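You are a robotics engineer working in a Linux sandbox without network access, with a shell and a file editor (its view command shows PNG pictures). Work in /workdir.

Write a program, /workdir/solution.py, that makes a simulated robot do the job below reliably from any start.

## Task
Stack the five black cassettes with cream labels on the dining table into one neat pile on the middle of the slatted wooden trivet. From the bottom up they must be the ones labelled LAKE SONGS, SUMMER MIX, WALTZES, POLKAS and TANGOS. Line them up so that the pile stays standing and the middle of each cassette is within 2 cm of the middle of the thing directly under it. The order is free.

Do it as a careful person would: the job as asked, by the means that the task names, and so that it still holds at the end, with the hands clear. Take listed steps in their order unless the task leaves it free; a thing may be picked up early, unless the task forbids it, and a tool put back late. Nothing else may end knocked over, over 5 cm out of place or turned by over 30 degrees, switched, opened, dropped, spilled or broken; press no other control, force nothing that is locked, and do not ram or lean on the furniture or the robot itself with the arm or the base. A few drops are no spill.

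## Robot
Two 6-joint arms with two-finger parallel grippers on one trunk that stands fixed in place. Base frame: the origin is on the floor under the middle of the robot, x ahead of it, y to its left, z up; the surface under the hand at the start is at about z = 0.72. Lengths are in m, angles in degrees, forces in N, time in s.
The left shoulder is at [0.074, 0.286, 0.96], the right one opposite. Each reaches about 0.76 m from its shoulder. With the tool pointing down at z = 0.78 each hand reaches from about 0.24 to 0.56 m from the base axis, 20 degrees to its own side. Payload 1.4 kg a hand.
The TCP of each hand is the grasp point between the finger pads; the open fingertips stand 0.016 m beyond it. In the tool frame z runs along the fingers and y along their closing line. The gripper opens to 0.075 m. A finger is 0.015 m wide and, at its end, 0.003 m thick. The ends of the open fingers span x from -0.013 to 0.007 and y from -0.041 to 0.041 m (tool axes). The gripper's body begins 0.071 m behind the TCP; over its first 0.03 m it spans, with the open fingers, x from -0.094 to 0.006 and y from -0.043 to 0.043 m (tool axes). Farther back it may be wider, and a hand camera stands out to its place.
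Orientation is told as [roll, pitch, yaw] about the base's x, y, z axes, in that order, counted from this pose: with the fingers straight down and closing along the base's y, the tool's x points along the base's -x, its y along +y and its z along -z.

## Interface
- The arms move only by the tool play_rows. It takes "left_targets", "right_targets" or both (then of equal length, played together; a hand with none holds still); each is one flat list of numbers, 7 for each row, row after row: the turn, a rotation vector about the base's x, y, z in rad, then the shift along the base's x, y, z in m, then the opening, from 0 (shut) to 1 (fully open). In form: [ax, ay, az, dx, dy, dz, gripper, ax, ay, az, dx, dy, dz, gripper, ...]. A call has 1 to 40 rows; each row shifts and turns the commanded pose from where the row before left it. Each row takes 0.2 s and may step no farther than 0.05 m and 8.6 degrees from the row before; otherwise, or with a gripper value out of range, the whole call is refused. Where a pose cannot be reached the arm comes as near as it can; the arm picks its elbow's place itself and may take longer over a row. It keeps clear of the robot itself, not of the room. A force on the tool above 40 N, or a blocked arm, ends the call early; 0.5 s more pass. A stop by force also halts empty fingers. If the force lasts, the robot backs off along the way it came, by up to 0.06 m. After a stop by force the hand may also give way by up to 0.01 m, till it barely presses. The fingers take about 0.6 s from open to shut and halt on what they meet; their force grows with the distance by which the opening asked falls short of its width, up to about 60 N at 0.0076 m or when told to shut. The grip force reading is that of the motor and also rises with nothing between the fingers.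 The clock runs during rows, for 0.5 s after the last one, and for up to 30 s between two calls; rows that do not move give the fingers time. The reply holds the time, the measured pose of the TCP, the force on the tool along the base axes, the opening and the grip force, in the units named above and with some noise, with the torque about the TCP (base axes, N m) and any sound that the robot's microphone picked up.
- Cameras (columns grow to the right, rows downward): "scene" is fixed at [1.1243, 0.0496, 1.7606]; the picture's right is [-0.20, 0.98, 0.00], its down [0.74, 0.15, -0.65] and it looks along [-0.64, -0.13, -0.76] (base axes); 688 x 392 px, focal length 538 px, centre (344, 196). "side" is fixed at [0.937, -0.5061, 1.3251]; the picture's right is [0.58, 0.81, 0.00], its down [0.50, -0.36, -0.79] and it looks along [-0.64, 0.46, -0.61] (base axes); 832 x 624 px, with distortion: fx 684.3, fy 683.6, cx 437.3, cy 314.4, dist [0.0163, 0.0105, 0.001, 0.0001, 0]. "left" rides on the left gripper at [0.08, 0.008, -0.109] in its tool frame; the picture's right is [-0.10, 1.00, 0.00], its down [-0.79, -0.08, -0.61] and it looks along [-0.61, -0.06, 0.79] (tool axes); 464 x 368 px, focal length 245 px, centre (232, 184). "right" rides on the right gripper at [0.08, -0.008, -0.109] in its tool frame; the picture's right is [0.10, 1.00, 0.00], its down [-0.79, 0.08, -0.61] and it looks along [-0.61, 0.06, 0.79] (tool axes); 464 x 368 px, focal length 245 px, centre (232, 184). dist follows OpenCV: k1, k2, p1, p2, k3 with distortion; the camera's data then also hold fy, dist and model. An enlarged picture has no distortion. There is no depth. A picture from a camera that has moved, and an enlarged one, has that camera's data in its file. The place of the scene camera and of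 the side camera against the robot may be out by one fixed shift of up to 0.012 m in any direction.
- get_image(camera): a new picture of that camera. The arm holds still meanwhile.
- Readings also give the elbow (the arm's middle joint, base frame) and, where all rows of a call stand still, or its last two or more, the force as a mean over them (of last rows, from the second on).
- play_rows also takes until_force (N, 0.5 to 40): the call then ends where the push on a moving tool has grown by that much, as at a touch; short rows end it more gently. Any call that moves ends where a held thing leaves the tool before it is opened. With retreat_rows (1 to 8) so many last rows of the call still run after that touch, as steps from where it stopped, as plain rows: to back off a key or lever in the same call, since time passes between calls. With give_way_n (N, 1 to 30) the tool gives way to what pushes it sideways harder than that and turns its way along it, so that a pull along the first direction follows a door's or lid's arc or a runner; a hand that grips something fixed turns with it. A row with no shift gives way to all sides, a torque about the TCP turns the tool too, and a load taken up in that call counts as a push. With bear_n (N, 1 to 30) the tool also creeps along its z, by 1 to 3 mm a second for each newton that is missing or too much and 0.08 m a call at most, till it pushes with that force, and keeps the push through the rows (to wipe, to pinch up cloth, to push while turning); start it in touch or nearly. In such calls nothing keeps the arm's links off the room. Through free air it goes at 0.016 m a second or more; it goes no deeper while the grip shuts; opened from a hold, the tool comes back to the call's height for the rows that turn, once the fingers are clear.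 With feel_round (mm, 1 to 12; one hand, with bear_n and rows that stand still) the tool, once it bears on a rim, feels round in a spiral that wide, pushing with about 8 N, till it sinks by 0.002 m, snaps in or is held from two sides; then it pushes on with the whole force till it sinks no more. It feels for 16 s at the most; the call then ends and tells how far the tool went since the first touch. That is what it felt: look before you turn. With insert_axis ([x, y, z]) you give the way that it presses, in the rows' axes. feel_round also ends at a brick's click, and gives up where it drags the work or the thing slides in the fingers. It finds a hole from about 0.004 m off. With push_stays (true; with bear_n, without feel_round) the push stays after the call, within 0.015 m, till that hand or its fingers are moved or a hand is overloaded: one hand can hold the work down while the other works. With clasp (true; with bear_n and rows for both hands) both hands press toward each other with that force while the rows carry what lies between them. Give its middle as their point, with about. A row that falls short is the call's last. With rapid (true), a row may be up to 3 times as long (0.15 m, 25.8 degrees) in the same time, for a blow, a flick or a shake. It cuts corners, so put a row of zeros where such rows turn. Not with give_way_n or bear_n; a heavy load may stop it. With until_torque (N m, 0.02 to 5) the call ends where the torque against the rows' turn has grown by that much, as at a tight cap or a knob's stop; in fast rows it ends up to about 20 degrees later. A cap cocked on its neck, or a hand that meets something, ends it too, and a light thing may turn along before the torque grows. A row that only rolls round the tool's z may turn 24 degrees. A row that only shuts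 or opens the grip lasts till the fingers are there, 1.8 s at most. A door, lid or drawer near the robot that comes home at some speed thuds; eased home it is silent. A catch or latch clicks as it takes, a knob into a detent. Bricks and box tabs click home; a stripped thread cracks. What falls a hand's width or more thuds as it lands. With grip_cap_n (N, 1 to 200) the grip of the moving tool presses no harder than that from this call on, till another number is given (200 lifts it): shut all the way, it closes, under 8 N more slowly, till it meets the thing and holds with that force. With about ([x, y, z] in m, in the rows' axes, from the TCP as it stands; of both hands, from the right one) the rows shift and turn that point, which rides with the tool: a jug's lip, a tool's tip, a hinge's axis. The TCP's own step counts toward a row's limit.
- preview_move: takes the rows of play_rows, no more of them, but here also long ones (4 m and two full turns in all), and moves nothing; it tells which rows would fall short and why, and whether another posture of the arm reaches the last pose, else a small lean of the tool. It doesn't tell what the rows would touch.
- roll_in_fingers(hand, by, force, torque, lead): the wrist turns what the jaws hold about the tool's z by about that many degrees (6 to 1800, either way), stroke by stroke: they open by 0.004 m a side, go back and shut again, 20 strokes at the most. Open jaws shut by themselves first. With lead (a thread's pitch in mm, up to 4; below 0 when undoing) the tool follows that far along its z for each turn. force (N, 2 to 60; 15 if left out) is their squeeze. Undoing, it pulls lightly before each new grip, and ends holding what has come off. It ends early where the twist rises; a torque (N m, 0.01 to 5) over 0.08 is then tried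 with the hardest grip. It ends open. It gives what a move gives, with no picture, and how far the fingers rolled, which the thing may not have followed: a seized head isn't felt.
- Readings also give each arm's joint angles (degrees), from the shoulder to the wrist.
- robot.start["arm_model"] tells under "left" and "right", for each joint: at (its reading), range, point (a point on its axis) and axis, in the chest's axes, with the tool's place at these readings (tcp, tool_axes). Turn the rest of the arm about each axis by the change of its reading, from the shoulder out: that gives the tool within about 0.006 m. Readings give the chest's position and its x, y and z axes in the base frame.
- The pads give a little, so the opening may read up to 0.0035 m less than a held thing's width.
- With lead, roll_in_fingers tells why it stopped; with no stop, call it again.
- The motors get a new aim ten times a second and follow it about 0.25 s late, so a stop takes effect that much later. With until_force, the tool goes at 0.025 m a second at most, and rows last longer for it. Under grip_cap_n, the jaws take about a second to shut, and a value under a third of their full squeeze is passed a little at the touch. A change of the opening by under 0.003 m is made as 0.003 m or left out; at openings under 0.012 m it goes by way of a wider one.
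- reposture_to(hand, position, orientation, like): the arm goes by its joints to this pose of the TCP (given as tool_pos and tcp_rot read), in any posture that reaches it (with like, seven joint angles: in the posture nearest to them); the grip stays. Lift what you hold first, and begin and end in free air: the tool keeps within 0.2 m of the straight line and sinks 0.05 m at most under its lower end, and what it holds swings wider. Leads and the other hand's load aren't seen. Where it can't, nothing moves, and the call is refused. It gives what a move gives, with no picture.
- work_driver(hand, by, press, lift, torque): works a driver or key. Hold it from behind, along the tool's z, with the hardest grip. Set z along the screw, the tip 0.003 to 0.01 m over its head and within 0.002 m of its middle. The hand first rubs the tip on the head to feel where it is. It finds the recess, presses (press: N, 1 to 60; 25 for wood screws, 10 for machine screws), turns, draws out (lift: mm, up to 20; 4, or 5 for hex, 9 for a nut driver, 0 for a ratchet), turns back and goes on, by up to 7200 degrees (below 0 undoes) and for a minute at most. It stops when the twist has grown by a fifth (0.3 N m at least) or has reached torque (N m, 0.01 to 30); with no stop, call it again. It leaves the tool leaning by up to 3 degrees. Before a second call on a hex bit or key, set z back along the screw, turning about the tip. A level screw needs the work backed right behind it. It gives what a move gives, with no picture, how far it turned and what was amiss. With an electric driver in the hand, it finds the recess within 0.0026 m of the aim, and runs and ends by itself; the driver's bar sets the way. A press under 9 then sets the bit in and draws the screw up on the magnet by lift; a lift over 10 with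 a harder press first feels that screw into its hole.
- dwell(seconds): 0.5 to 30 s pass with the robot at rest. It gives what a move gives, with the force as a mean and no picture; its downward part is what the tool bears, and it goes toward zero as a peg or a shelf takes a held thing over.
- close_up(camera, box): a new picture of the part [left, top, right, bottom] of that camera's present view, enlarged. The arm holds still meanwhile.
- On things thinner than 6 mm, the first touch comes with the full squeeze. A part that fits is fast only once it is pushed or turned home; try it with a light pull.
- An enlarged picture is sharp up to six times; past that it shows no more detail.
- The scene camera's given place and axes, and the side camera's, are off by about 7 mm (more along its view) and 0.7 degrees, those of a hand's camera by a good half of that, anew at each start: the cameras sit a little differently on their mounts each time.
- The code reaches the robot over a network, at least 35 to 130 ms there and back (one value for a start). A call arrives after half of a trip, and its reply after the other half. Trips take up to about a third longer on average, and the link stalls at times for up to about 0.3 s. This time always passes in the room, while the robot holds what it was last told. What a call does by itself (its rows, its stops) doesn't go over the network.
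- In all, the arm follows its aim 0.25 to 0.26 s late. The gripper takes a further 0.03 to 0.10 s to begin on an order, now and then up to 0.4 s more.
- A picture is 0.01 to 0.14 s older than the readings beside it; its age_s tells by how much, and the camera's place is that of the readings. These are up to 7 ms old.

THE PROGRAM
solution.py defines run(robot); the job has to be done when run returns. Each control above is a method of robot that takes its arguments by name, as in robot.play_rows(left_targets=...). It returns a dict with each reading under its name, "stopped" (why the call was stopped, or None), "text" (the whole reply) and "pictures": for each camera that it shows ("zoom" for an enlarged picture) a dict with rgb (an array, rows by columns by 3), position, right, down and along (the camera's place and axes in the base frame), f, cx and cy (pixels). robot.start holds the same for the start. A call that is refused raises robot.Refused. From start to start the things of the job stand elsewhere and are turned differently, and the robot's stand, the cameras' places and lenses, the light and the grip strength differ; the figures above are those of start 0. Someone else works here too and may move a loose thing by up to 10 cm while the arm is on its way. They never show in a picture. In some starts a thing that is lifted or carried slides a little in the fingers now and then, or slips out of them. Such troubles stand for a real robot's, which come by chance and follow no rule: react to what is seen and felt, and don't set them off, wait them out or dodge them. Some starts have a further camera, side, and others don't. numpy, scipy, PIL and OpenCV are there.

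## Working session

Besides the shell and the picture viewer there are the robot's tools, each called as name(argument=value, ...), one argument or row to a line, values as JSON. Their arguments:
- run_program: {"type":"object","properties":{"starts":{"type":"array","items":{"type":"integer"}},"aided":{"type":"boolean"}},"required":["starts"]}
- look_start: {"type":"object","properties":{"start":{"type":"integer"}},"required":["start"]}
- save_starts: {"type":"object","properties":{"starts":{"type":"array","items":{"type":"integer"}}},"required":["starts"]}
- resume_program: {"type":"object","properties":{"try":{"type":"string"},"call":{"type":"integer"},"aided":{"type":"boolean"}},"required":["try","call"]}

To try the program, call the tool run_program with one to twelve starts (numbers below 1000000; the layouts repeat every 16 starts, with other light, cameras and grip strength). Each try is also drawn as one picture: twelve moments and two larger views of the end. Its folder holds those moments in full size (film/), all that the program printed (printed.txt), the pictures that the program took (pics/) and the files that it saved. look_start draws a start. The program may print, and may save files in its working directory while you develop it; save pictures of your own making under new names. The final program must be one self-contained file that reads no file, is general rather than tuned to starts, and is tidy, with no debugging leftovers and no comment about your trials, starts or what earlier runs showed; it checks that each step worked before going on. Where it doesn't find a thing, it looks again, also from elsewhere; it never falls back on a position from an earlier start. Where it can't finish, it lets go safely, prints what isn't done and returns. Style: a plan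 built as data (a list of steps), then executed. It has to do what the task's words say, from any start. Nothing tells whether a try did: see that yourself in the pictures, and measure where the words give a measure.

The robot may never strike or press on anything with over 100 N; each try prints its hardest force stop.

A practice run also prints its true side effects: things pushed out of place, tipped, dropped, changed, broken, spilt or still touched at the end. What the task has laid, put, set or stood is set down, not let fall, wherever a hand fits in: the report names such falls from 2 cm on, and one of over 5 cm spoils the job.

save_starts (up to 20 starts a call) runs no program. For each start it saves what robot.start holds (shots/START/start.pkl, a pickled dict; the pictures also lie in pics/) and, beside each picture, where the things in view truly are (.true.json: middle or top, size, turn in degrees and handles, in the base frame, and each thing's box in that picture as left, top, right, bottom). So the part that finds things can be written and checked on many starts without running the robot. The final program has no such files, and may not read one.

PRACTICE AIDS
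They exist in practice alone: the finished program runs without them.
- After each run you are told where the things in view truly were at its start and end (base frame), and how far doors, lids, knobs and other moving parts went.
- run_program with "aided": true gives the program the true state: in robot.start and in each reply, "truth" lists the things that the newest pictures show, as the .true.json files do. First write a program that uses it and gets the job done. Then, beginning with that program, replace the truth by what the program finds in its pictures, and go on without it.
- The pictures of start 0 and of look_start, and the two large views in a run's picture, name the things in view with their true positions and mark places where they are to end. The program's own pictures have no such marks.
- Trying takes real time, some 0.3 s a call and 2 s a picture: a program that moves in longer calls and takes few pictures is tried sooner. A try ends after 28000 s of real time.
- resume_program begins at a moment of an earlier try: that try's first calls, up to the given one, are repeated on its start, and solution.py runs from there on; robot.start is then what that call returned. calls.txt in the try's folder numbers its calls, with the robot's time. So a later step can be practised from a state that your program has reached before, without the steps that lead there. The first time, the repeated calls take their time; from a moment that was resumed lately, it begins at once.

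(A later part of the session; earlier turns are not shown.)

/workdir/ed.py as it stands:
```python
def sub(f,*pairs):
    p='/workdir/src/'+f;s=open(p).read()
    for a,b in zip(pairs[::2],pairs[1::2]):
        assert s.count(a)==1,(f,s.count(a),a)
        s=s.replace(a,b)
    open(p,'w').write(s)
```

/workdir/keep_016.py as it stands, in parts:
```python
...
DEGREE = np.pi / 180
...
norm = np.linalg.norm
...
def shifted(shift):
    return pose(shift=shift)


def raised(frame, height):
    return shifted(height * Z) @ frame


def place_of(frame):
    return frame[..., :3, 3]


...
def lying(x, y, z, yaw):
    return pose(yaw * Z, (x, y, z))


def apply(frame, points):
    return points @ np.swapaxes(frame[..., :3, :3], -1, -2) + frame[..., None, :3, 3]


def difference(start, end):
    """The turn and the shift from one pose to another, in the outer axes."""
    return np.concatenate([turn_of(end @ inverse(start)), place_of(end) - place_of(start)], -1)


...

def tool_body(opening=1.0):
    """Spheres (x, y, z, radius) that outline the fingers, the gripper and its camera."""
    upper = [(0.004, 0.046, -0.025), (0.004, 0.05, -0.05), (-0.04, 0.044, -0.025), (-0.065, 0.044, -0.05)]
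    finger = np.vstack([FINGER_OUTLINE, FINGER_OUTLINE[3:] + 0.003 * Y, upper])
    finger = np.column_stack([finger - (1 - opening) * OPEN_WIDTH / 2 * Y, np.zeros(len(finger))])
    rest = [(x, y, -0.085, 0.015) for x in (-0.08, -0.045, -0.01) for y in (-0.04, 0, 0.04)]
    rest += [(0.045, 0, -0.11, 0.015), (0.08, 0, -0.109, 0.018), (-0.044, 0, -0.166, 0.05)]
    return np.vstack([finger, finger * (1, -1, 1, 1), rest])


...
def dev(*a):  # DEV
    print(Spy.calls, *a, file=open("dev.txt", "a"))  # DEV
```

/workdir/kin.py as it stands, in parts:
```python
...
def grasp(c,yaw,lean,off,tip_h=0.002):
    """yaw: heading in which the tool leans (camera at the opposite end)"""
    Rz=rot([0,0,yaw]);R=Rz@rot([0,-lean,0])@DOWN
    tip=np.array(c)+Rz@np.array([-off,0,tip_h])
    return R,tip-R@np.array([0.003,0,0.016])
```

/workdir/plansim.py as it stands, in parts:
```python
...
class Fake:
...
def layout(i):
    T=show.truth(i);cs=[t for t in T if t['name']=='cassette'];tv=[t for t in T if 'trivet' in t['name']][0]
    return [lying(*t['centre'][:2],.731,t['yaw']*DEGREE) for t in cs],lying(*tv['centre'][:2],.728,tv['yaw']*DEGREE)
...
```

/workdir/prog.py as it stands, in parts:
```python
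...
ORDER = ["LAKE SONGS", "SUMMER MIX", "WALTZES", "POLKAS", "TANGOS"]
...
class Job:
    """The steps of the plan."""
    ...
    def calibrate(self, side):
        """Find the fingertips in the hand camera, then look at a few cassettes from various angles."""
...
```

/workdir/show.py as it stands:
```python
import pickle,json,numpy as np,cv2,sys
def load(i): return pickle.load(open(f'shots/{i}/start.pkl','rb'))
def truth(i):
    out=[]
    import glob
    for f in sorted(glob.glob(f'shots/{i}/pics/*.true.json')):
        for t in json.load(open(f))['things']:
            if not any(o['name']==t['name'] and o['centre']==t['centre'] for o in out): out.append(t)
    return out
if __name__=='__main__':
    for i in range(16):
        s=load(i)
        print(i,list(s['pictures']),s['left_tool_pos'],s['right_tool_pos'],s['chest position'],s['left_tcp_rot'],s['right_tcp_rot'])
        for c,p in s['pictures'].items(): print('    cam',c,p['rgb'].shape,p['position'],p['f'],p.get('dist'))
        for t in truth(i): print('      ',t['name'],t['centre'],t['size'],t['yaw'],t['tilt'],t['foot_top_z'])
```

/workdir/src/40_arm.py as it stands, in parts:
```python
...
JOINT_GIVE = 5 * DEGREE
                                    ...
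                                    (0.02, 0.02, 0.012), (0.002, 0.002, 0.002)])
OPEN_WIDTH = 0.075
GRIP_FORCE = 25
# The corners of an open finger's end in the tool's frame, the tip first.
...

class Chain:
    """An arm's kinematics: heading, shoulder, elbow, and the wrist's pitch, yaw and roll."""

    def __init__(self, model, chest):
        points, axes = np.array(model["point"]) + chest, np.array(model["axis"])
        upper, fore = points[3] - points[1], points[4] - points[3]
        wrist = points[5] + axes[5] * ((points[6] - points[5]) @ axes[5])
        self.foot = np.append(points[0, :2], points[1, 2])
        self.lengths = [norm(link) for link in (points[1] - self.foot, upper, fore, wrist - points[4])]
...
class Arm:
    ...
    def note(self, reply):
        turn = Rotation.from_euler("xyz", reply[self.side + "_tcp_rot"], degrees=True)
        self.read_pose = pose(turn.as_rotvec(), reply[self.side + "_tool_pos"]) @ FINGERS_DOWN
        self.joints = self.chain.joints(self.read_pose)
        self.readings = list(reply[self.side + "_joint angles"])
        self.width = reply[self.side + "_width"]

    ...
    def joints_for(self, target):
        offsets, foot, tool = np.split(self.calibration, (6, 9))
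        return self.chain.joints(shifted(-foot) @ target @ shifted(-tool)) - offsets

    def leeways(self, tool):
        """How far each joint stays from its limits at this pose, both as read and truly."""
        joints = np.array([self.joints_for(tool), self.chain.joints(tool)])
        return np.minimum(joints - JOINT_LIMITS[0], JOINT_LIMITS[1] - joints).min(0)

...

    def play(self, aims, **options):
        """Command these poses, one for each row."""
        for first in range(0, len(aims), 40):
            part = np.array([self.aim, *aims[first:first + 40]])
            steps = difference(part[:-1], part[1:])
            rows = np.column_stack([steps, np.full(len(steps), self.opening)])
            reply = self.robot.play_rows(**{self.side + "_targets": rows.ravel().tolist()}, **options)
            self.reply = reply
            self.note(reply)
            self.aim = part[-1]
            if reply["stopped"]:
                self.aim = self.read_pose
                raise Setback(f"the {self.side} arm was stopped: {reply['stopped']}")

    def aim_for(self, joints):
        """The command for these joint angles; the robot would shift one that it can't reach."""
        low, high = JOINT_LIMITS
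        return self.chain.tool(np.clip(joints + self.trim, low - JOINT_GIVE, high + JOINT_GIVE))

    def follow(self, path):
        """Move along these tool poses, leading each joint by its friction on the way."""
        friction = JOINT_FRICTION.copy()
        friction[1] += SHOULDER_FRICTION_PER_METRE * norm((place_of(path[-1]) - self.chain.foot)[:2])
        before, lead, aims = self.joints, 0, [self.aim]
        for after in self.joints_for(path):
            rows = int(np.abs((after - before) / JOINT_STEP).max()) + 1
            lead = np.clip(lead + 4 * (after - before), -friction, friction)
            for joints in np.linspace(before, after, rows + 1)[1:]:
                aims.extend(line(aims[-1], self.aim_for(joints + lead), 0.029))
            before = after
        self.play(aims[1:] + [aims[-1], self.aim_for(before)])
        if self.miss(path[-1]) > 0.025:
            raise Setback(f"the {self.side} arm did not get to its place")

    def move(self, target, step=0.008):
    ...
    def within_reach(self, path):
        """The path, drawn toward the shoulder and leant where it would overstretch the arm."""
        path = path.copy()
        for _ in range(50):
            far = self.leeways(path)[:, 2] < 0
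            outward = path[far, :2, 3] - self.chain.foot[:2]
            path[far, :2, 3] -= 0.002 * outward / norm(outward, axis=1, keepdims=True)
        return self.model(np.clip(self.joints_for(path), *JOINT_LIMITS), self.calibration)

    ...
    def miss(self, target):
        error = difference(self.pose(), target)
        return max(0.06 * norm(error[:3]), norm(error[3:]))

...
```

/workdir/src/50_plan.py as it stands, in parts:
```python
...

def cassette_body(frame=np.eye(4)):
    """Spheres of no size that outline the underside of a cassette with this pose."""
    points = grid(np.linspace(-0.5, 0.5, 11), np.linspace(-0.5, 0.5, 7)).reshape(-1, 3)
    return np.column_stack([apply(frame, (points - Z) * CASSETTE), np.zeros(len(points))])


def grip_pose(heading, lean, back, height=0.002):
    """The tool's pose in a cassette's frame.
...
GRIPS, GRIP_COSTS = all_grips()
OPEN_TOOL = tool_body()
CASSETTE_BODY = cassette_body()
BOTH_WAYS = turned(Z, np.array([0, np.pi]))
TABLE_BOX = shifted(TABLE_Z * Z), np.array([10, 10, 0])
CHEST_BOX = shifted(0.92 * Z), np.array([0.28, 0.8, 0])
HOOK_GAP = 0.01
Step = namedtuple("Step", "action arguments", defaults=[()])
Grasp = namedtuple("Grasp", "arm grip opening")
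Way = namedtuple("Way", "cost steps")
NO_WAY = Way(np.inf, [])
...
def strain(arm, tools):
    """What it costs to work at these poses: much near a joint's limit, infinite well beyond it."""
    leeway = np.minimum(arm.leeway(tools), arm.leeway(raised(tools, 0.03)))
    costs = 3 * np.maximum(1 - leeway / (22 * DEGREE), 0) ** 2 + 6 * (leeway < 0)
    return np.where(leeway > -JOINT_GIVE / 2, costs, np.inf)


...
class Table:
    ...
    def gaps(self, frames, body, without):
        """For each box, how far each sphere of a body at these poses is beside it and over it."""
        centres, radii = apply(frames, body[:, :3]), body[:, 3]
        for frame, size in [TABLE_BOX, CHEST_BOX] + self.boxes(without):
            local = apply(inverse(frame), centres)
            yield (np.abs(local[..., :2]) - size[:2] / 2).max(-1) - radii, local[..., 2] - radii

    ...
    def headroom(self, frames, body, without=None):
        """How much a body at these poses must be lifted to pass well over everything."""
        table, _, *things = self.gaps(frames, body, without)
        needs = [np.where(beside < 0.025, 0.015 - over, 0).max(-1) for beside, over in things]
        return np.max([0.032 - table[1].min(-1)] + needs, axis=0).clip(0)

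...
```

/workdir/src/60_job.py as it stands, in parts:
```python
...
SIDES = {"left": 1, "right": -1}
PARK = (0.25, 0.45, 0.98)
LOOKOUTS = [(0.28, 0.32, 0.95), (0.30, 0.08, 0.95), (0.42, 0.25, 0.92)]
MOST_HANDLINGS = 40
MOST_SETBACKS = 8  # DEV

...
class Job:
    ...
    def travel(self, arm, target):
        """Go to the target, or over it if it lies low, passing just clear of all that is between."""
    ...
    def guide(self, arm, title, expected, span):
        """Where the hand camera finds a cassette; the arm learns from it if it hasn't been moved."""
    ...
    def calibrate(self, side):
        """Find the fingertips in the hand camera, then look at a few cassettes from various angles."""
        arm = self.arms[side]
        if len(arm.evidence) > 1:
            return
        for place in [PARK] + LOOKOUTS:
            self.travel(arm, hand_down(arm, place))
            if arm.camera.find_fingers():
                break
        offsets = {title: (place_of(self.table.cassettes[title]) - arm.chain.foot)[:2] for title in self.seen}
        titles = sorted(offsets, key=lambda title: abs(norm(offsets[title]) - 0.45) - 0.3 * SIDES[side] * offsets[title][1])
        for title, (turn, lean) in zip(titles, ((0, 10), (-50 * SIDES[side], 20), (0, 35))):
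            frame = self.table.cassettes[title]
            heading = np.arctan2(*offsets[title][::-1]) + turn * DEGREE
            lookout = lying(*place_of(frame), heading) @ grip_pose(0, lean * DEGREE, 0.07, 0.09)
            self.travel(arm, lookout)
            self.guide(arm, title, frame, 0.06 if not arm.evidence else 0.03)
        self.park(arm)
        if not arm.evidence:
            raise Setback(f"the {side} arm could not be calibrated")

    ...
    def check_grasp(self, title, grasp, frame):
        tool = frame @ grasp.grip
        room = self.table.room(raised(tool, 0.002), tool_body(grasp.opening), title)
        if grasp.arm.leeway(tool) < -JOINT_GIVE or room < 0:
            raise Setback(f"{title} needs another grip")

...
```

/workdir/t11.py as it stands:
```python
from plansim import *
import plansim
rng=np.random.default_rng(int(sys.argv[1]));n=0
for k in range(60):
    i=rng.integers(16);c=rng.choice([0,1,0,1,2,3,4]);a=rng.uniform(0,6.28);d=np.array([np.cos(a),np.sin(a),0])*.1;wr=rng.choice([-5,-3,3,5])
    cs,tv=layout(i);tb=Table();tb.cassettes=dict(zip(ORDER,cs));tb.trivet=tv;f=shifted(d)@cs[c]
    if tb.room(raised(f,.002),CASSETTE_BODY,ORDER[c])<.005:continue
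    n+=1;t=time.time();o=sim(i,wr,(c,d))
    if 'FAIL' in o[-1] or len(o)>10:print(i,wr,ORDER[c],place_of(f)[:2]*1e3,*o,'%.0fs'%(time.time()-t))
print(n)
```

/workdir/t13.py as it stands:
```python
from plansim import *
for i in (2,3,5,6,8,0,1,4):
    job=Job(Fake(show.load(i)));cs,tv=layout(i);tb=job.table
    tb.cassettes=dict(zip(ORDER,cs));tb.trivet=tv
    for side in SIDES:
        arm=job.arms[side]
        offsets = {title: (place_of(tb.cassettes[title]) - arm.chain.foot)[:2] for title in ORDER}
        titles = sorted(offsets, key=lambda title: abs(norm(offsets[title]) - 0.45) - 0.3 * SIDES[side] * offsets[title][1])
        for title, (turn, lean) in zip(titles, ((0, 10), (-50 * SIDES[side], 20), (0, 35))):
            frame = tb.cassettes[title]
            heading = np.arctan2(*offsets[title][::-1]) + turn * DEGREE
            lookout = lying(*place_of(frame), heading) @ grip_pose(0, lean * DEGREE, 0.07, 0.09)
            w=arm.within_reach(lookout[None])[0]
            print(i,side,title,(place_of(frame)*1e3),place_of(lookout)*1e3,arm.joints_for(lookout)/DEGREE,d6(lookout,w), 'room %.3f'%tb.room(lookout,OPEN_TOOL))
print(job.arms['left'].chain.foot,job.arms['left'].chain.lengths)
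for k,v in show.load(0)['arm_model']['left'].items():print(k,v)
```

```bash
cd /workdir && (git init -q 2>/dev/null; true) && python3 - <<'E'
from ed import sub
s=open('keep_016.py').read()
a=s.index('def tool_body');b=s.index('def cassette_body')
tb=s[a:b]
sub('40_arm.py','class Chain:',tb+'''OPEN_TOOL = tool_body()


def trunk_room(tools):
    """How far the gripper at these poses stays before the zone in which the robot guards its trunk."""
    return (apply(tools, OPEN_TOOL[:, :3])[..., 0] - OPEN_TOOL[:, 3]).min(-1) - TRUNK_FRONT


class Chain:''',
'OPEN_WIDTH = 0.075\n','TRUNK_FRONT = 0.18\nOPEN_WIDTH = 0.075\n',
'''    def play(self, aims, **options):
        """Command these poses, one for each row."""
        for first in range(0, len(aims), 40):
            part = np.array([self.aim, *aims[first:first + 40]])
            steps = difference(part[:-1], part[1:])
            rows = np.column_stack([steps, np.full(len(steps), self.opening)])
            reply = self.robot.play_rows(**{self.side + "_targets": rows.ravel().tolist()}, **options)
            self.reply = reply
            self.note(reply)
            self.aim = part[-1]
''','''    def rows(self, aims):
        """The argument that commands these poses, one for each row."""
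        steps = difference(np.array([self.aim, *aims[:-1]]), np.array(aims))
        rows = np.column_stack([steps, np.full(len(steps), self.opening)])
        return {self.side + "_targets": rows.ravel().tolist()}

    def reaches(self, path):
        """Whether the robot would go to these tool poses without falling short."""
        text = self.robot.preview_move(**self.rows(self.aim_for(self.joints_for(path))))["text"]
        if "fall short" in text: dev("   PREVIEW", text)  # DEV
        return "fall short" not in text

    def play(self, aims, **options):
        for first in range(0, len(aims), 40):
            part = aims[first:first + 40]
            reply = self.robot.play_rows(**self.rows(part), **options)
            self.reply = reply  # DEV
            self.note(reply)
            self.aim = part[-1]
''',
'''        if self.miss(path[-1]) > 0.025:
''','''        if self.miss(path[-1]) > 0.025:
            self.aim = self.read_pose
''',
'''        """The path, drawn toward the shoulder and leant where it would overstretch the arm."""
        path = path.copy()
        for _ in range(50):
            far = self.leeways(path)[:, 2] < 0
            outward = path[far, :2, 3] - self.chain.foot[:2]
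            path[far, :2, 3] -= 0.002 * outward / norm(outward, axis=1, keepdims=True)
''','''        """The path, shifted and leant where it nears the trunk or would strain the arm."""
        path = shifted(np.outer(-trunk_room(path).clip(max=0), X)) @ path
        for _ in range(50):
            folded = np.sign(self.joints_for(path)[:, 2] - np.pi / 2)
            steps = 0.002 * folded * (self.leeways(path)[:, 2] < 0)
            outward = (place_of(path) - self.chain.foot) * (1, 1, 0)
            path = shifted(outward * (steps / norm(outward, axis=1))[:, None]) @ path
''')
sub('50_plan.py','OPEN_TOOL = tool_body()\n','',
'CHEST_BOX = shifted(0.92 * Z), np.array([0.28, 0.8, 0])\n','',
'[TABLE_BOX, CHEST_BOX]','[TABLE_BOX]','table, _, *things','table, *things',
'''    """What it costs to work at these poses: much near a joint's limit, infinite well beyond it."""
    leeway = np.minimum(arm.leeway(tools), arm.leeway(raised(tools, 0.03)))
    costs = 3 * np.maximum(1 - leeway / (22 * DEGREE), 0) ** 2 + 6 * (leeway < 0)
    return np.where(leeway > -JOINT_GIVE / 2, costs, np.inf)
''','''    """What it costs to work at these poses: much near the arm's limits, infinite well beyond them."""
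    leeway = np.minimum(arm.leeway(tools), arm.leeway(raised(tools, 0.03)))
    intrusion = np.maximum(0.005 - trunk_room(tools), 0)
    costs = 3 * np.maximum(1 - leeway / (22 * DEGREE), 0) ** 2 + 6 * (leeway < 0) + 300 * intrusion
    return np.where((leeway > -JOINT_GIVE / 2) & (intrusion < 0.05), costs, np.inf)
''')
sub('60_job.py','PARK = (0.25, 0.45, 0.98)','PARK = (0.28, 0.45, 0.98)',
'''        offsets = {title: (place_of(self.table.cassettes[title]) - arm.chain.foot)[:2] for title in self.seen}
        titles = sorted(offsets, key=lambda title: abs(norm(offsets[title]) - 0.45) - 0.3 * SIDES[side] * offsets[title][1])
        for title, (turn, lean) in zip(titles, ((0, 10), (-50 * SIDES[side], 20), (0, 35))):
            frame = self.table.cassettes[title]
            heading = np.arctan2(*offsets[title][::-1]) + turn * DEGREE
            lookout = lying(*place_of(frame), heading) @ grip_pose(0, lean * DEGREE, 0.07, 0.09)
            self.travel(arm, lookout)
            self.guide(arm, title, frame, 0.06 if not arm.evidence else 0.03)
''','''        used = []
        for turn, lean in CALIBRATION_LOOKS:
            options = []
            for title in sorted(self.seen):
                frame = self.table.cassettes[title]
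                x, y, _ = place_of(frame) - arm.chain.foot
                heading = np.arctan2(y, x) + SIDES[side] * turn
                lookout = lying(*place_of(frame), heading) @ grip_pose(0, lean, 0.07, 0.09)
                cost = min(strain(arm, lookout), 20) + 5 * abs(np.hypot(x, y) - 0.45) - SIDES[side] * y
                options.append((cost + 2 * used.count(title), title, lookout))
            _, title, lookout = min(options, key=lambda option: option[0])
            used.append(title)
            self.travel(arm, lookout)
            self.guide(arm, title, self.table.cassettes[title], 0.03 if arm.evidence else 0.06)
''',
'MOST_HANDLINGS = 40\n','''# For each look, the hand's turn toward its own side and its lean.
CALIBRATION_LOOKS = np.array([(0, 10), (-50, 20), (0, 35)]) * DEGREE
MOST_HANDLINGS = 40
''',
'''        tool = frame @ grasp.grip
        room = self.table.room(raised(tool, 0.002), tool_body(grasp.opening), title)
        if grasp.arm.leeway(tool) < -JOINT_GIVE or room < 0:
''','''        arm, tool = grasp.arm, frame @ grasp.grip
        room = self.table.room(raised(tool, 0.002), tool_body(grasp.opening), title)
        way = np.array([raised(tool, 0.03), tool])
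        if arm.leeway(tool) < -JOINT_GIVE or room < 0 or not arm.reaches(way):
''')
E
rm -rf .git; ./build.sh && python3 t13.py; python3 plansim.py
```

```text
2 left LAKE SONGS [480. 241. 731.] [412.8 250.5 826.6] [ -8.   26.7 106.8  36.5  -0.    0. ] [ 0.  0. -0.]mm [0. 0. 0.]deg room 1.000
2 left POLKAS [353. -42. 731.] [364.6  27.8 826.7] [-39.9  32.3  97.9  39.3 -17.1  57.9] [ 0. -0.  0.]mm [-0. -0.  0.]deg room 1.000
2 left WALTZES [277.  91. 731.] [222.9 143.1 826. ] [-43.9 -20.  163.2   1.8  -0.    0. ] [67.2  0.  -0. ]mm [ 0.  0. -0.]deg room 1.000
2 right SUMMER MIX [ 476. -301.  731.] [ 408.1 -300.8  826.6] [ -0.1  25.2 109.1  35.7  -0.    0. ] [ 0. -0.  0.]mm [-0. -0.  0.]deg room 1.000
2 right WALTZES [277.  91. 731.] [302.3  24.9 826.7] [ 51.4  31.7  98.9  38.9  17.2 -58. ] [0. 0. 0.]mm [ 0. -0. -0.]deg room 1.000
2 right TANGOS [ 387. -168.  731.] [ 317.4 -196.1  826. ] [ 22.   -5.7 153.3  -2.6  -0.    0. ] [0. 0. 0.]mm [ 0. -0.  0.]deg room 1.000
3 left LAKE SONGS [430. 256. 731.] [362.6 264.  826.6] [ -6.8  17.1 120.8  32.1   0.   -0. ] [ 0.  0. -0.]mm [-0. -0. -0.]deg room 1.000
3 left POLKAS [311. -24. 731.] [326.   45.2 826.7] [-41.7  24.8 109.7  35.4 -17.3  59. ] [0. 0. 0.]mm [-0. -0. -0.]deg room 1.000
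3 left WALTZES [311. 169. 731.] [244.4 203.7 826. ] [-27.6 -26.5 166.2   5.2   0.   -0. ] [67.1  0.   0. ]mm [-0. -0.  0.]deg room 1.000
3 right SUMMER MIX [ 523. -389.  731.] [ 456.4 -376.2  826.6] [-10.9  36.   91.9  42.1   0.   -0. ] [ 0. -0.  0.]mm [-0. -0.  0.]deg room 1.000
3 right POLKAS [311. -24. 731.] [320.5 -94.1 826.7] [ 35.9  18.1 119.4  32.7  17.5 -60.3] [ 0.  0. -0.]mm [-0.  0. -0.]deg room 1.000
3 right TANGOS [ 331. -300.  731.] [ 255.9 -300.   826. ] [ -0.  -31.3 168.2   8.1   0.   -0. ] [70.1  0.   0. ]mm [-0. -0. -0.]deg room 1.000
5 left LAKE SONGS [561. 255. 731.] [493.4 261.1 826.6] [-5.1 42.6 80.5 46.9 -0.   0. ] [0. 0. 0.]mm [-0. -0. -0.]deg room 1.000
5 left POLKAS [312.  18. 731.] [322.1  88.  826.7] [-36.6  19.  118.1  33.1 -17.5  60.1] [ 0. -0.  0.]mm [-0. -0.  0.]deg room 1.000
5 left WALTZES [310. 182. 731.] [242.1 214.1 826. ] [-25.3 -29.2 167.3   6.9  -0.    0. ] [71.7  0.   0. ]mm [-0.  0. -0.]deg room 1.000
5 right SUMMER MIX [ 551. -260.  731.] [ 483.4 -265.5  826.6] [ 4.7 40.3 84.4 45.3  0.  -0. ] [ 0. -0.  0.]mm [ 0. -0.  0.]deg room 1.000
5 right TANGOS [ 418. -218.  731.] [ 385.8 -281.   826.7] [  0.9  17.  120.8  32.4  17.6 -60.5] [0. 0. 0.]mm [ 0. -0.  0.]deg room 1.000
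5 right POLKAS [312.  18. 731.] [265.4 -40.9 826. ] [ 51.6   5.8 141.8  -2.5   0.   -0. ] [12.1 -0.   0. ]mm [ 0. -0.  0.]deg room 1.000
6 left LAKE SONGS [513. 223. 731.] [446.1 234.4 826.6] [-9.7 33.5 95.9 40.6  0.  -0. ] [-0.  0.  0.]mm [ 0.  0. -0.]deg room 1.000
6 left POLKAS [431.  30. 731.] [426.1 100.6 826.7] [-26.8  33.9  95.3  40.3 -17.1  57.7] [0. 0. 0.]mm [ 0. -0. -0.]deg room 1.000
6 left WALTZES [326. 143. 731.] [261.4 181.2 826. ] [-30.6 -17.7 161.9   0.8   0.   -0. ] [46.9 -0.   0. ]mm [-0. -0. -0.]deg room 1.000
6 right SUMMER MIX [ 491. -257.  731.] [ 423.5 -263.7  826.6] [  5.7  28.4 104.1  37.5   0.   -0. ] [0. 0. 0.]mm [-0. -0.  0.]deg room 1.000
6 right TANGOS [ 404. -199.  731.] [ 375.6 -263.8  826.7] [  4.   15.4 123.   31.9  17.6 -60.8] [ 0.  0. -0.]mm [-0. -0.  0.]deg room 1.000
6 right POLKAS [431.  30. 731.] [374.9 -19.9 826. ] [ 41.7  22.5 119.4   3.1   0.   -0. ] [0. 0. 0.]mm [ 0. -0. -0.]deg room 1.000
8 left LAKE SONGS [563. 244. 731.] [495.6 251.5 826.6] [-6.3 43.3 79.2 47.5 -0.   0. ] [-0.  0.  0.]mm [-0. -0.  0.]deg room 1.000
8 left POLKAS [411. -90. 731.] [420.9 -19.9 826.7] [-40.   48.1  70.8  50.2 -16.9  56.4] [-0.  0. -0.]mm [ 0. -0. -0.]deg room 1.000
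8 left WALTZES [265.  80. 731.] [213.8 134.9 826. ] [-47.  -20.3 163.3   2.   -0.    0. ] [71.5 -0.   0. ]mm [-0. -0.  0.]deg room 1.000
8 right SUMMER MIX [ 478. -334.  731.] [ 410.4 -328.5  826.6] [ -4.6  25.8 108.1  36.1   0.   -0. ] [0. 0. 0.]mm [-0. -0. -0.]deg room 1.000
8 right POLKAS [411. -90. 731.] [ 399.8 -159.9  826.7] [ 20.3  24.6 109.9  35.4  17.3 -59.1] [-0. -0.  0.]mm [ 0. -0.  0.]deg room 1.000
8 right WALTZES [265.  80. 731.] [229.4  13.9 826. ] [ 61.6  10.8 135.6  -1.5   0.   -0. ] [29.4 -0.   0. ]mm [-0.  0.  0.]deg room 1.000
0 left LAKE SONGS [490. 176. 731.] [424.8 194.8 826.6] [-16.1  31.2  99.6  39.1  -0.    0. ] [0. 0. 0.]mm [-0. -0.  0.]deg room 1.000
0 left POLKAS [367. -48. 731.] [377.5  22.  826.7] [-39.4  35.   93.5  40.9 -17.1  57.6] [0. 0. 0.]mm [-0. -0.  0.]deg room 1.000
0 left WALTZES [283. 102. 731.] [226.8 151.8 826. ] [-41.6 -21.1 163.7   2.3  -0.    0. ] [66.9 -0.  -0. ]mm [-0. -0.  0.]deg room 1.000
0 right SUMMER MIX [ 496. -404.  731.] [ 430.  -388.3  826.6] [-13.4  31.4  99.4  39.2   0.   -0. ] [ 0. -0.  0.]mm [-0. -0.  0.]deg room 1.000
0 right POLKAS [367. -48. 731.] [ 366.2 -118.8  826.7] [ 28.4  22.5 113.1  34.4  17.4 -59.4] [0. 0. 0.]mm [ 0. -0.  0.]deg room 1.000
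0 right WALTZES [283. 102. 731.] [246.6  36.4 826. ] [ 61.   16.  128.9   0.1   0.   -0. ] [13.6  0.   0. ]mm [ 0. -0. -0.]deg room 1.000
1 left LAKE SONGS [468. 169. 731.] [403.4 189.7 826.6] [-17.8  27.6 105.4  37.   -0.    0. ] [0. 0. 0.]mm [0. 0. 0.]deg room 1.000
1 left WALTZES [386. 150. 731.] [367.3 218.3 826.7] [-12.4  15.5 122.9  32.  -17.6  60.8] [-0.  0.  0.]mm [ 0. -0.  0.]deg room 1.000
1 left POLKAS [325.  28. 731.] [272.6  81.8 826. ] [-45.7   0.5 147.5  -3.   -0.    0. ] [14.8 -0.   0. ]mm [-0. -0.  0.]deg room 1.000
1 right SUMMER MIX [ 535. -197.  731.] [ 468.7 -211.4  826.6] [12.2 38.9 86.8 44.2  0.  -0. ] [ 0. -0.  0.]mm [ 0. -0.  0.]deg room 1.000
1 right POLKAS [325.  28. 731.] [338.6 -41.5 826.7] [ 40.8  27.  106.4  36.4  17.3 -58.7] [0. 0. 0.]mm [-0.  0. -0.]deg room 1.000
1 right TANGOS [ 349. -166.  731.] [ 280.9 -197.6  826. ] [ 24.9 -14.7 160.1  -0.3   0.   -0. ] [33.3  0.   0. ]mm [ 0. -0. -0.]deg room 1.000
4 left LAKE SONGS [546. 268. 731.] [478.3 272.5 826.6] [-3.8 39.2 86.4 44.4 -0.   0. ] [0. 0. 0.]mm [0. 0. 0.]deg room 1.000
4 left WALTZES [378.  98. 731.] [368.7 168.2 826.7] [-20.8  18.8 118.4  33.  -17.5  60.1] [-0.  0. -0.]mm [ 0.  0. -0.]deg room 1.000
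4 left POLKAS [477. -23. 731.] [417.6  23.  826. ] [-37.8  28.1 110.8   6.2  -0.    0. ] [0. 0. 0.]mm [-0. -0. -0.]deg room 1.000
4 right SUMMER MIX [ 542. -270.  731.] [ 474.3 -274.2  826.6] [ 3.6 38.3 87.9 43.8  0.  -0. ] [0. 0. 0.]mm [ 0. -0. -0.]deg room 1.000
4 right TANGOS [ 402. -201.  731.] [ 373.4 -265.7  826.7] [  3.7  15.  123.5  31.9  17.6 -60.9] [ 0. -0.  0.]mm [-0. -0. -0.]deg room 1.000
4 right POLKAS [477. -23. 731.] [414.5 -64.5 826. ] [ 33.6  23.3 118.2   3.5   0.   -0. ] [0. 0. 0.]mm [ 0. -0. -0.]deg room 1.000
[0.1 0.3 1. ] [np.float64(0.019982242116439286), np.float64(0.2639682746089006), np.float64(0.2522491823574459), np.float64(0.07393035373159093)]
at [46.1, 21.08, 0.0, 77.11, 81.49, 89.62, 45.93]
range [[-148.0, 173.0], [-88.0, 118.0], [0.0, 0.0], [2.0, 175.0], [-88.0, 88.0], [2.0, 178.0], [-118.0, 118.0]]
point [[0.06, 0.3, -0.0409], [0.0739, 0.2856, 0.0], [0.0739, 0.2856, 0.0], [0.1397, 0.2171, 0.2463], [0.3138, 0.0363, 0.2708], [0.3415, 0.0075, 0.197], [0.314, 0.0357, 0.1615]]
axis [[0.0, 0.0, -1.0], [0.7205, 0.6934, 0.0], [0.0, 0.0, 0.0], [0.7205, 0.6934, 0.0], [0.7205, 0.6934, 0.0], [0.6934, -0.7205, 0.0055], [0.001, 0.0085, 1.0]]
slides [False, False, False, False, False, False, False]
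tcp [0.2699, 0.0347, 0.0305]
tool_axes [[-1.0, 0.003, 0.0009], [0.003, 1.0, -0.0085], [-0.001, -0.0085, -1.0]]
0 -6 Ll48/2.5 Sr28/1.0 Wr32/1.0 Pr32/1.1 Tr32/1.2 in 0 hd -25 (0s)
0 0 Ll48/2.2 Sr24/0.8 Wr24/0.8 Pr24/0.8 Tr24/0.8 in 0 hd -20 (0s)
0 6 Ll48/2.2 Sr24/0.8 Wr24/0.8 Pr24/0.8 Tr24/1.3 in 0 hd -20 (0s)
1 -6 Ll36/1.4 Sr36/2.0 Wl36/1.4 Pl36/1.4 Tl36/1.4 in 0 hd 0 (0s)
1 0 Ll28/1.1 Sr32/1.2 Wl28/1.0 Pl32/1.0 Tl32/1.1 in 0 hd -5 (0s)
1 6 Ll28/1.1 Sr32/1.2 Wl28/1.0 Pl32/1.0 Tl32/1.1 in 0 hd -5 (0s)
2 -6 Ll28/1.0 Sr36/2.8 Wl28/1.1 Pl32/1.0 Tl36/1.5 in 0 hd -5 (0s)
2 0 Ll28/0.9 Sr32/1.6 Wl28/0.9 Pl28/0.9 Tr32/1.2 in 0 hd 5 (0s)
2 6 Ll28/0.9 Sr32/1.6 Wr32/1.1 Pl28/0.9 Tr32/1.2 in 0 hd 5 (0s)
3 -6 Ll44/2.8 Sr36/1.4 Wr36/1.3 Pr36/1.4 Tr36/3.3 in 0 hd -5 (0s)
3 0 Ll40/2.0 Sr28/1.0 Wr32/1.0 Pr32/1.1 Tr28/2.2 in 0 hd -5 (0s)
3 6 Ll40/2.0 Sr28/1.0 Wr32/1.0 Pr32/1.1 Tr28/2.4 in 0 hd -5 (0s)
4 -6 relay:Ll16/8.9 Lr48/3.2 pull30:Sr28/6.8 Sr48/5.1 Wr48/3.1 Pr48/3.2 Tr48/3.7 in 0 hd 20 (3s)
4 0 relay:Ll12/5.7 Lr48/2.2 Sr44/3.5 Wr48/2.2 Pr48/2.2 Tr48/2.4 in 0 hd 20 (3s)
4 6 relay:Ll12/5.7 Lr48/2.2 Sr44/3.7 Wr48/2.2 Pr48/2.2 Tr48/2.4 in 0 hd 20 (3s)
5 -6 pull50:Ll36/3.6 Ll36/1.5 pull30:Sr28/4.5 Sr44/2.7 Wl36/1.5 Pl36/1.4 Tr44/2.2 in 0 hd -5 (1s)
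5 0 Ll32/2.0 Sr36/1.8 Wl32/1.3 Pl32/1.2 Tr40/1.5 in 0 hd 0 (0s)
5 6 Ll32/2.0 Sr36/1.8 Wr36/1.5 Pl32/1.2 Tr40/1.5 in 0 hd 0 (0s)
6 -6 Ll48/2.5 Sr44/2.4 Wr44/1.9 Pr44/1.9 Tr44/1.9 in 0 hd -10 (0s)
6 0 Ll44/2.0 Sr36/1.5 Wr36/1.4 Pr36/1.4 Tr36/1.4 in 0 hd -5 (0s)
6 6 Ll44/2.1 Sr36/1.5 Wr36/1.4 Pr36/1.4 Tr36/1.4 in 0 hd -5 (0s)
7 -6 pull75:Ll36/9.6 Ll48/7.0 pull105:Sr44/9.8 relay:Sr16/8.7 Sl48/5.0 Wl48/5.1 Pl48/5.3 pull50:Tr12/7.6 Tl48/5.8 in 4 hd -25 (10s)
7 0 pull50:Ll36/6.9 Ll48/4.8 pull75:Sr36/9.2 relay:Sr12/6.8 Sl48/3.2 Wl48/3.2 Pl48/3.2 pull30:Tr12/4.9 Tl48/3.4 in 0 hd -25 (4s)
7 6 pull50:Ll36/7.1 Ll48/4.9 pull75:Sr36/9.2 relay:Sr12/6.8 Sl48/3.2 Wl48/3.2 Pl48/3.2 pull30:Tr12/4.9 Tl48/3.4 in 0 hd -25 (4s)
8 -6 pull50:Ll36/5.1 Ll48/3.0 Sr36/1.5 Wr36/1.3 Pr36/1.3 Tr36/1.9 in 0 hd -10 (1s)
8 0 Ll44/3.5 Sr28/1.1 Wr28/1.0 Pr32/1.0 Tr32/1.8 in 0 hd -10 (0s)
8 6 Ll44/3.5 Sr28/1.1 Wr28/1.0 Pr32/1.0 Tl44/1.9 in 0 hd -10 (0s)
9 -6 pull50:Ll36/4.6 Ll48/2.4 Sr40/2.2 Wr40/1.6 Pr40/1.6 Tr40/1.8 in 0 hd -5 (1s)
9 0 Ll44/3.0 Sr32/1.5 Wr32/1.2 Pr36/1.3 Tr36/1.3 in 0 hd -5 (0s)
9 6 Ll44/3.0 Sr32/1.6 Wr32/1.2 Pr36/1.3 Tr36/1.3 in 0 hd -5 (0s)
10 -6 Ll48/4.9 Sr40/2.8 Wr48/2.8 Pr44/2.2 Tl48/2.9 in 0 hd -15 (1s)
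10 0 Ll48/3.0 Sr36/1.6 Wr48/2.2 Pr36/1.4 Tr36/1.7 in 0 hd -10 (0s)
10 6 Ll48/3.0 Sr36/1.7 Wr48/2.2 Pr36/1.8 Tr36/2.0 in 0 hd -10 (0s)
11 -6 Ll44/3.1 relay:Tr16/11.4 pull30:Sr28/6.0 Sr44/4.1 Wl48/2.2 Pl48/2.2 Tl48/2.2 in 0 hd -5 (1s)
11 0 Ll44/2.8 Sr40/2.6 Wr40/1.6 Pr40/1.6 Tr40/2.0 in 0 hd 5 (0s)
11 6 Ll44/2.8 Sr40/2.6 Wr40/1.6 Pr40/1.6 Tr40/2.1 in 0 hd 5 (0s)
12 -6 pull105:Ll44/8.7 Ll48/5.5 pull140:Sr28/6.7 Sl48/3.3 Wl48/5.1 Pl48/3.4 Tl48/3.4 in 0 hd -25 (1s)
12 0 pull75:Ll36/7.1 Ll48/4.6 Sr48/4.6 Wr48/4.3 Pl48/3.0 Tl48/3.1 in 4 hd 0 (1s)
12 6 pull75:Ll36/7.3 Ll48/4.8 Sr48/4.7 Wr48/4.3 Pl48/3.0 Tl48/3.1 in 4 hd 0 (1s)
13 -6 pull30:Ll28/5.4 Ll44/3.7 pull105:Sr44/6.4 Sr44/3.2 Wr48/2.2 Pl48/2.2 Tl48/2.2 in 0 hd -5 (1s)
13 0 Ll44/2.9 pull75:Sr36/4.7 Sr40/2.0 Wr40/1.6 Pr40/1.6 Tr40/1.7 in 0 hd 0 (0s)
13 6 Ll44/2.9 pull75:Sr36/4.7 Sr40/2.0 Wr40/1.6 Pr40/1.6 Tr40/1.7 in 0 hd 0 (0s)
14 -6 Ll44/1.9 Sr36/2.5 Wr36/1.4 Pr36/1.4 Tr36/1.4 in 0 hd -10 (0s)
14 0 Ll40/1.6 Sr32/1.2 Wr32/1.1 Pr32/1.1 Tr32/1.1 in 0 hd -10 (0s)
14 6 Ll40/1.6 Sr32/1.2 Wr32/1.1 Pr32/1.1 Tr32/1.1 in 0 hd -10 (0s)
15 -6 relay:Ll16/8.1 Lr44/1.9 Sr40/2.9 Wr44/1.8 Pr44/1.9 Tr44/1.9 in 0 hd -25 (2s)
15 0 Ll48/5.4 Sr32/1.6 Wr32/1.2 Pr36/1.2 Tr36/1.3 in 0 hd -20 (1s)
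15 6 Ll48/5.6 Sr32/1.7 Wr32/1.2 Pr36/1.2 Tr36/1.3 in 0 hd -20 (1s)
```

```bash
cd /workdir && cat > t13.py <<'E'
from plansim import *
for i in range(16):
    job=Job(Fake(show.load(i)));cs,tv=layout(i);tb=job.table
    tb.cassettes=dict(zip(ORDER,cs));tb.trivet=tv;job.seen=set(ORDER)
    out=[]
    def travel(arm,t):
        if t[2,3]<.9: out.append('%s(%.0f,%.0f) s%.1f e%.0f t%.0f'%(arm.side[0],*(t[:2,3]*1e3),strain(arm,t),arm.joints_for(t)[2]/DEGREE,trunk_room(t)*1e3))
    job.travel=travel;job.park=lambda a:0
    job.guide=lambda arm,*a:arm.evidence.append(0)
    for a in job.arms.values():a.camera.find_fingers=lambda:True;job.calibrate(a.side)
    print(i,*out,sep=' | ')
E
python3 t13.py; python3 t11.py 1; cp prog.py solution.py; mkdir -p keep; cp -r src keep/src_018
```

```text
0 | l(425,195) s0.0 e100 t133 | l(378,22) s0.0 e94 t136 | l(278,-148) s0.0 e97 t22 | r(430,-388) s0.0 e99 t137 | r(308,36) s0.0 e95 t59 | r(309,-96) s0.2 e144 t12
1 | l(403,190) s0.0 e105 t112 | l(367,218) s0.0 e123 t129 | l(309,-102) s0.0 e105 t44 | r(469,-211) s0.0 e87 t175 | r(339,-41) s0.0 e106 t95 | r(342,89) s0.0 e102 t69
2 | l(413,250) s0.0 e107 t118 | l(365,28) s0.0 e98 t123 | l(344,-106) s0.0 e98 t73 | r(408,-301) s0.0 e109 t112 | r(302,25) s0.0 e99 t53 | r(297,-92) s1.1 e145 t3
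3 | l(363,264) s0.0 e121 t68 | l(326,45) s0.0 e110 t82 | l(300,-232) s0.3 e63 t46 | r(456,-376) s0.0 e92 t162 | r(320,-94) s0.0 e119 t80 | r(276,103) s0.0 e110 t17
4 | l(478,272) s0.0 e86 t183 | l(369,168) s0.0 e118 t131 | l(418,23) s0.0 e111 t118 | r(474,-274) s0.0 e88 t179 | r(469,-93) s0.0 e81 t232 | r(331,39) s0.0 e116 t53
5 | l(493,261) s0.0 e81 t198 | l(322,88) s0.0 e118 t81 | l(375,-156) s0.0 e76 t105 | r(483,-266) s0.0 e84 t188 | r(386,-281) s0.0 e121 t137 | r(275,115) s0.0 e106 t18
6 | l(446,234) s0.0 e96 t152 | l(426,101) s0.0 e95 t190 | l(361,-137) s0.0 e85 t91 | r(423,-264) s0.0 e104 t128 | r(376,-264) s0.0 e123 t133 | r(375,-20) s0.0 e119 t81
7 | l(421,126) s0.0 e93 t135 | l(542,318) s0.0 e71 t278 | l(341,-9) s0.0 e120 t57 | r(337,-104) s0.0 e112 t59 | r(380,-326) s0.0 e122 t118 | r(538,-299) s0.0 e103 t212
8 | l(496,251) s0.0 e79 t200 | l(421,-20) s0.0 e71 t180 | l(488,252) s0.0 e117 t163 | r(410,-329) s0.0 e108 t115 | r(400,-160) s0.0 e110 t162 | r(403,-328) s0.0 e139 t78
9 | l(369,84) s0.0 e100 t91 | l(529,276) s0.0 e76 t274 | l(308,-163) s0.0 e88 t49 | r(400,-319) s0.0 e111 t105 | r(429,-26) s0.0 e80 t192 | r(285,97) s0.0 e110 t24
10 | l(464,251) s0.0 e91 t169 | l(319,-20) s0.0 e97 t72 | l(273,-183) s0.0 e87 t19 | r(379,-323) s0.0 e117 t84 | r(299,-158) s0.0 e132 t63 | r(363,161) s0.0 e77 t94
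11 | l(423,261) s0.0 e104 t127 | l(341,212) s0.0 e128 t103 | l(371,-56) s0.0 e105 t88 | r(486,-278) s0.0 e84 t191 | r(427,-312) s0.0 e110 t167 | r(353,-148) s0.1 e142 t42
12 | l(317,96) s0.0 e115 t42 | l(365,297) s0.0 e126 t112 | l(530,272) s0.0 e105 t204 | r(477,-222) s0.0 e85 t183 | r(381,-16) s0.0 e91 t139 | r(327,-125) s0.2 e144 t22
13 | l(482,321) s0.0 e85 t187 | l(397,54) s0.0 e95 t160 | l(354,175) s0.3 e144 t38 | r(341,-61) s0.0 e103 t69 | r(385,-207) s0.0 e118 t146 | r(540,-335) s0.0 e102 t214
14 | l(381,212) s0.0 e113 t88 | l(341,37) s0.0 e105 t98 | l(370,-123) s0.0 e88 t96 | r(463,-319) s0.0 e92 t168 | r(388,-250) s0.0 e120 t148 | r(317,86) s0.0 e108 t48
15 | l(476,317) s0.0 e87 t181 | l(391,204) s0.0 e116 t152 | l(353,-78) s0.0 e103 t76 | r(443,-295) s0.0 e99 t147 | r(382,-206) s0.0 e119 t143 | r(362,77) s0.0 e101 t84
44
```

run_program(
  starts=[2,3,5,6,8,9,10,11,14],
)

```text
start 2: the program ran to its end; ended at 254 s after 200 calls; force stops 0; side effects: none; picture: runs/018_start2/film.png
truly, at the start (base frame, m): cassette middle [0.48, 0.241, 0.725], turned -90.0 degrees; slatted trivet middle [0.525, 0.025, 0.724], turned 63.0 degrees; cassette middle [0.476, -0.301, 0.725], turned -90.0 degrees; cassette middle [0.277, 0.091, 0.725], turned -90.0 degrees; cassette middle [0.353, -0.042, 0.725], turned -90.0 degrees; cassette middle [0.387, -0.168, 0.725], turned -90.0 degrees
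truly, at the end (base frame, m): cassette middle [0.526, 0.025, 0.733], turned 5.0 degrees; slatted trivet middle [0.525, 0.025, 0.724], turned 63.0 degrees; cassette middle [0.525, 0.025, 0.744], turned -175.0 degrees; cassette middle [0.526, 0.025, 0.755], turned -175.0 degrees; cassette middle [0.525, 0.026, 0.766], turned 5.0 degrees; cassette middle [0.527, 0.026, 0.777], turned -175.0 degrees
All five cassettes are stacked.

start 3: the program ran to its end; ended at 322 s after 244 calls; force stops 0; side effects: none; picture: runs/018_start3/film.png
truly, at the start (base frame, m): cassette middle [0.43, 0.256, 0.725], turned -90.0 degrees; slatted trivet middle [0.555, -0.043, 0.724], turned 99.0 degrees; cassette middle [0.523, -0.389, 0.725], turned -90.0 degrees; cassette middle [0.311, 0.169, 0.725], turned -90.0 degrees; cassette middle [0.311, -0.024, 0.725], turned -90.0 degrees; cassette middle [0.331, -0.3, 0.725], turned -90.0 degrees
truly, at the end (base frame, m): cassette middle [0.559, -0.046, 0.733], turned -11.0 degrees; slatted trivet middle [0.555, -0.043, 0.724], turned 99.0 degrees; cassette middle [0.558, -0.045, 0.744], turned -11.0 degrees; cassette middle [0.559, -0.045, 0.755], turned 169.0 degrees; cassette middle [0.561, -0.045, 0.766], turned 169.0 degrees; cassette middle [0.561, -0.046, 0.777], turned -11.0 degrees
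take: WALTZES is not where it was
All five cassettes are stacked.

start 5: the program ran to its end; ended at 300 s after 221 calls; force stops 0; side effects: none; picture: runs/018_start5/film.png
truly, at the start (base frame, m): cassette middle [0.561, 0.255, 0.725], turned -90.0 degrees; slatted trivet middle [0.556, 0.018, 0.724], turned 178.0 degrees; cassette middle [0.551, -0.26, 0.725], turned -90.0 degrees; cassette middle [0.31, 0.182, 0.725], turned -90.0 degrees; cassette middle [0.312, 0.018, 0.725], turned -90.0 degrees; cassette middle [0.418, -0.218, 0.725], turned -90.0 degrees
truly, at the end (base frame, m): cassette middle [0.556, 0.016, 0.733], turned 0.0 degrees; slatted trivet middle [0.556, 0.018, 0.724], turned 178.0 degrees; cassette middle [0.557, 0.017, 0.744], turned 180.0 degrees; cassette middle [0.558, 0.016, 0.755], turned 0.0 degrees; cassette middle [0.557, 0.015, 0.766], turned 0.0 degrees; cassette middle [0.554, 0.017, 0.777], turned -180.0 degrees
put: the left arm was stopped: stopped in row 5 (left hand): the held thing left the tool; the commanded pose is now the measured one
All five cassettes are stacked.

start 6: the program ran to its end; ended at 293 s after 237 calls; force stops 0; side effects: none; picture: runs/018_start6/film.png
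truly, at the start (base frame, m): cassette middle [0.513, 0.223, 0.725], turned -90.0 degrees; slatted trivet middle [0.584, -0.04, 0.724], turned -171.0 degrees; cassette middle [0.491, -0.257, 0.725], turned -90.0 degrees; cassette middle [0.326, 0.143, 0.725], turned -90.0 degrees; cassette middle [0.431, 0.03, 0.725], turned -90.0 degrees; cassette middle [0.404, -0.199, 0.725], turned -90.0 degrees
truly, at the end (base frame, m): cassette middle [0.583, -0.04, 0.733], turned -5.0 degrees; slatted trivet middle [0.584, -0.04, 0.724], turned -171.0 degrees; cassette middle [0.584, -0.039, 0.744], turned -5.0 degrees; cassette middle [0.586, -0.039, 0.755], turned 175.0 degrees; cassette middle [0.587, -0.037, 0.766], turned 175.0 degrees; cassette middle [0.587, -0.037, 0.777], turned 175.0 degrees
take: SUMMER MIX is not where it was
All five cassettes are stacked.

start 8: the program ran to its end; ended at 304 s after 236 calls; force stops 0; side effects: none; picture: runs/018_start8/film.png
truly, at the start (base frame, m): cassette middle [0.563, 0.244, 0.725], turned -90.0 degrees; slatted trivet middle [0.561, -0.067, 0.724], turned -14.0 degrees; cassette middle [0.478, -0.334, 0.725], turned -90.0 degrees; cassette middle [0.265, 0.08, 0.725], turned -90.0 degrees; cassette middle [0.411, -0.09, 0.725], turned -90.0 degrees; cassette middle [0.278, -0.242, 0.725], turned -90.0 degrees
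truly, at the end (base frame, m): cassette middle [0.562, -0.069, 0.733], turned -10.0 degrees; slatted trivet middle [0.561, -0.067, 0.724], turned -14.0 degrees; cassette middle [0.563, -0.068, 0.744], turned -10.0 degrees; cassette middle [0.562, -0.067, 0.755], turned 170.0 degrees; cassette middle [0.562, -0.069, 0.766], turned 170.0 degrees; cassette middle [0.561, -0.068, 0.777], turned 170.0 degrees
take: SUMMER MIX is not where it was
All five cassettes are stacked.

start 9: the program ran to its end; ended at 286 s after 225 calls; force stops 0; side effects: none; picture: runs/018_start9/film.png
truly, at the start (base frame, m): cassette middle [0.565, 0.215, 0.725], turned -90.0 degrees; slatted trivet middle [0.573, -0.042, 0.724], turned 86.0 degrees; cassette middle [0.468, -0.323, 0.725], turned -90.0 degrees; cassette middle [0.322, 0.162, 0.725], turned -90.0 degrees; cassette middle [0.425, 0.045, 0.725], turned -90.0 degrees; cassette middle [0.343, -0.229, 0.725], turned -90.0 degrees
truly, at the end (base frame, m): cassette middle [0.576, -0.044, 0.733], turned 0.0 degrees; slatted trivet middle [0.573, -0.042, 0.724], turned 86.0 degrees; cassette middle [0.576, -0.044, 0.744], turned 0.0 degrees; cassette middle [0.577, -0.044, 0.755], turned 180.0 degrees; cassette middle [0.578, -0.043, 0.766], turned -180.0 degrees; cassette middle [0.578, -0.042, 0.777], turned -180.0 degrees
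All five cassettes are stacked.

start 10: the program ran to its end; ended at 275 s after 210 calls; force stops 0; side effects: none; picture: runs/018_start10/film.png
truly, at the start (base frame, m): cassette middle [0.531, 0.243, 0.725], turned -90.0 degrees; slatted trivet middle [0.59, -0.068, 0.724], turned -159.0 degrees; cassette middle [0.447, -0.328, 0.725], turned -90.0 degrees; cassette middle [0.404, 0.224, 0.725], turned -90.0 degrees; cassette middle [0.297, -0.087, 0.725], turned -90.0 degrees; cassette middle [0.303, -0.252, 0.725], turned -90.0 degrees
truly, at the end (base frame, m): cassette middle [0.589, -0.07, 0.733], turned -10.0 degrees; slatted trivet middle [0.59, -0.068, 0.724], turned -159.0 degrees; cassette middle [0.589, -0.068, 0.744], turned -10.0 degrees; cassette middle [0.59, -0.068, 0.755], turned 170.0 degrees; cassette middle [0.587, -0.07, 0.766], turned 170.0 degrees; cassette middle [0.589, -0.068, 0.777], turned 171.0 degrees
All five cassettes are stacked.

start 11: the program ran to its end; ended at 373 s after 299 calls; force stops 0; side effects: none; picture: runs/018_start11/film.png
truly, at the start (base frame, m): cassette middle [0.49, 0.254, 0.725], turned -90.0 degrees; slatted trivet middle [0.595, -0.01, 0.724], turned -157.0 degrees; cassette middle [0.554, -0.275, 0.725], turned -90.0 degrees; cassette middle [0.356, 0.143, 0.725], turned -90.0 degrees; cassette middle [0.42, -0.113, 0.725], turned -90.0 degrees; cassette middle [0.466, -0.253, 0.725], turned -90.0 degrees
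truly, at the end (base frame, m): cassette middle [0.595, -0.011, 0.733], turned 5.0 degrees; slatted trivet middle [0.595, -0.01, 0.724], turned -157.0 degrees; cassette middle [0.595, -0.007, 0.744], turned -174.0 degrees; cassette middle [0.596, -0.007, 0.755], turned -174.0 degrees; cassette middle [0.598, -0.007, 0.766], turned -173.0 degrees; cassette middle [0.597, -0.01, 0.777], turned 7.0 degrees
take: the right arm was stopped: stopped in row 4 (right hand): the held thing left the tool; the commanded pose is now the measured one
put: the right arm was stopped: stopped in row 12 (right hand): the held thing left the tool; the commanded pose is now the measured one
take: TANGOS is not where it was
All five cassettes are stacked.

start 14: the program ran to its end; ended at 281 s after 218 calls; force stops 0; side effects: none; picture: runs/018_start14/film.png
truly, at the start (base frame, m): cassette middle [0.446, 0.194, 0.725], turned -90.0 degrees; slatted trivet middle [0.557, -0.05, 0.724], turned -131.0 degrees; cassette middle [0.531, -0.322, 0.725], turned -90.0 degrees; cassette middle [0.359, 0.148, 0.725], turned -90.0 degrees; cassette middle [0.327, -0.032, 0.725], turned -90.0 degrees; cassette middle [0.414, -0.184, 0.725], turned -90.0 degrees
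truly, at the end (base frame, m): cassette middle [0.556, -0.052, 0.733], turned -5.0 degrees; slatted trivet middle [0.557, -0.05, 0.724], turned -131.0 degrees; cassette middle [0.555, -0.049, 0.744], turned -5.0 degrees; cassette middle [0.557, -0.047, 0.755], turned 175.0 degrees; cassette middle [0.558, -0.047, 0.766], turned 176.0 degrees; cassette middle [0.559, -0.049, 0.777], turned 176.0 degrees
All five cassettes are stacked.
```

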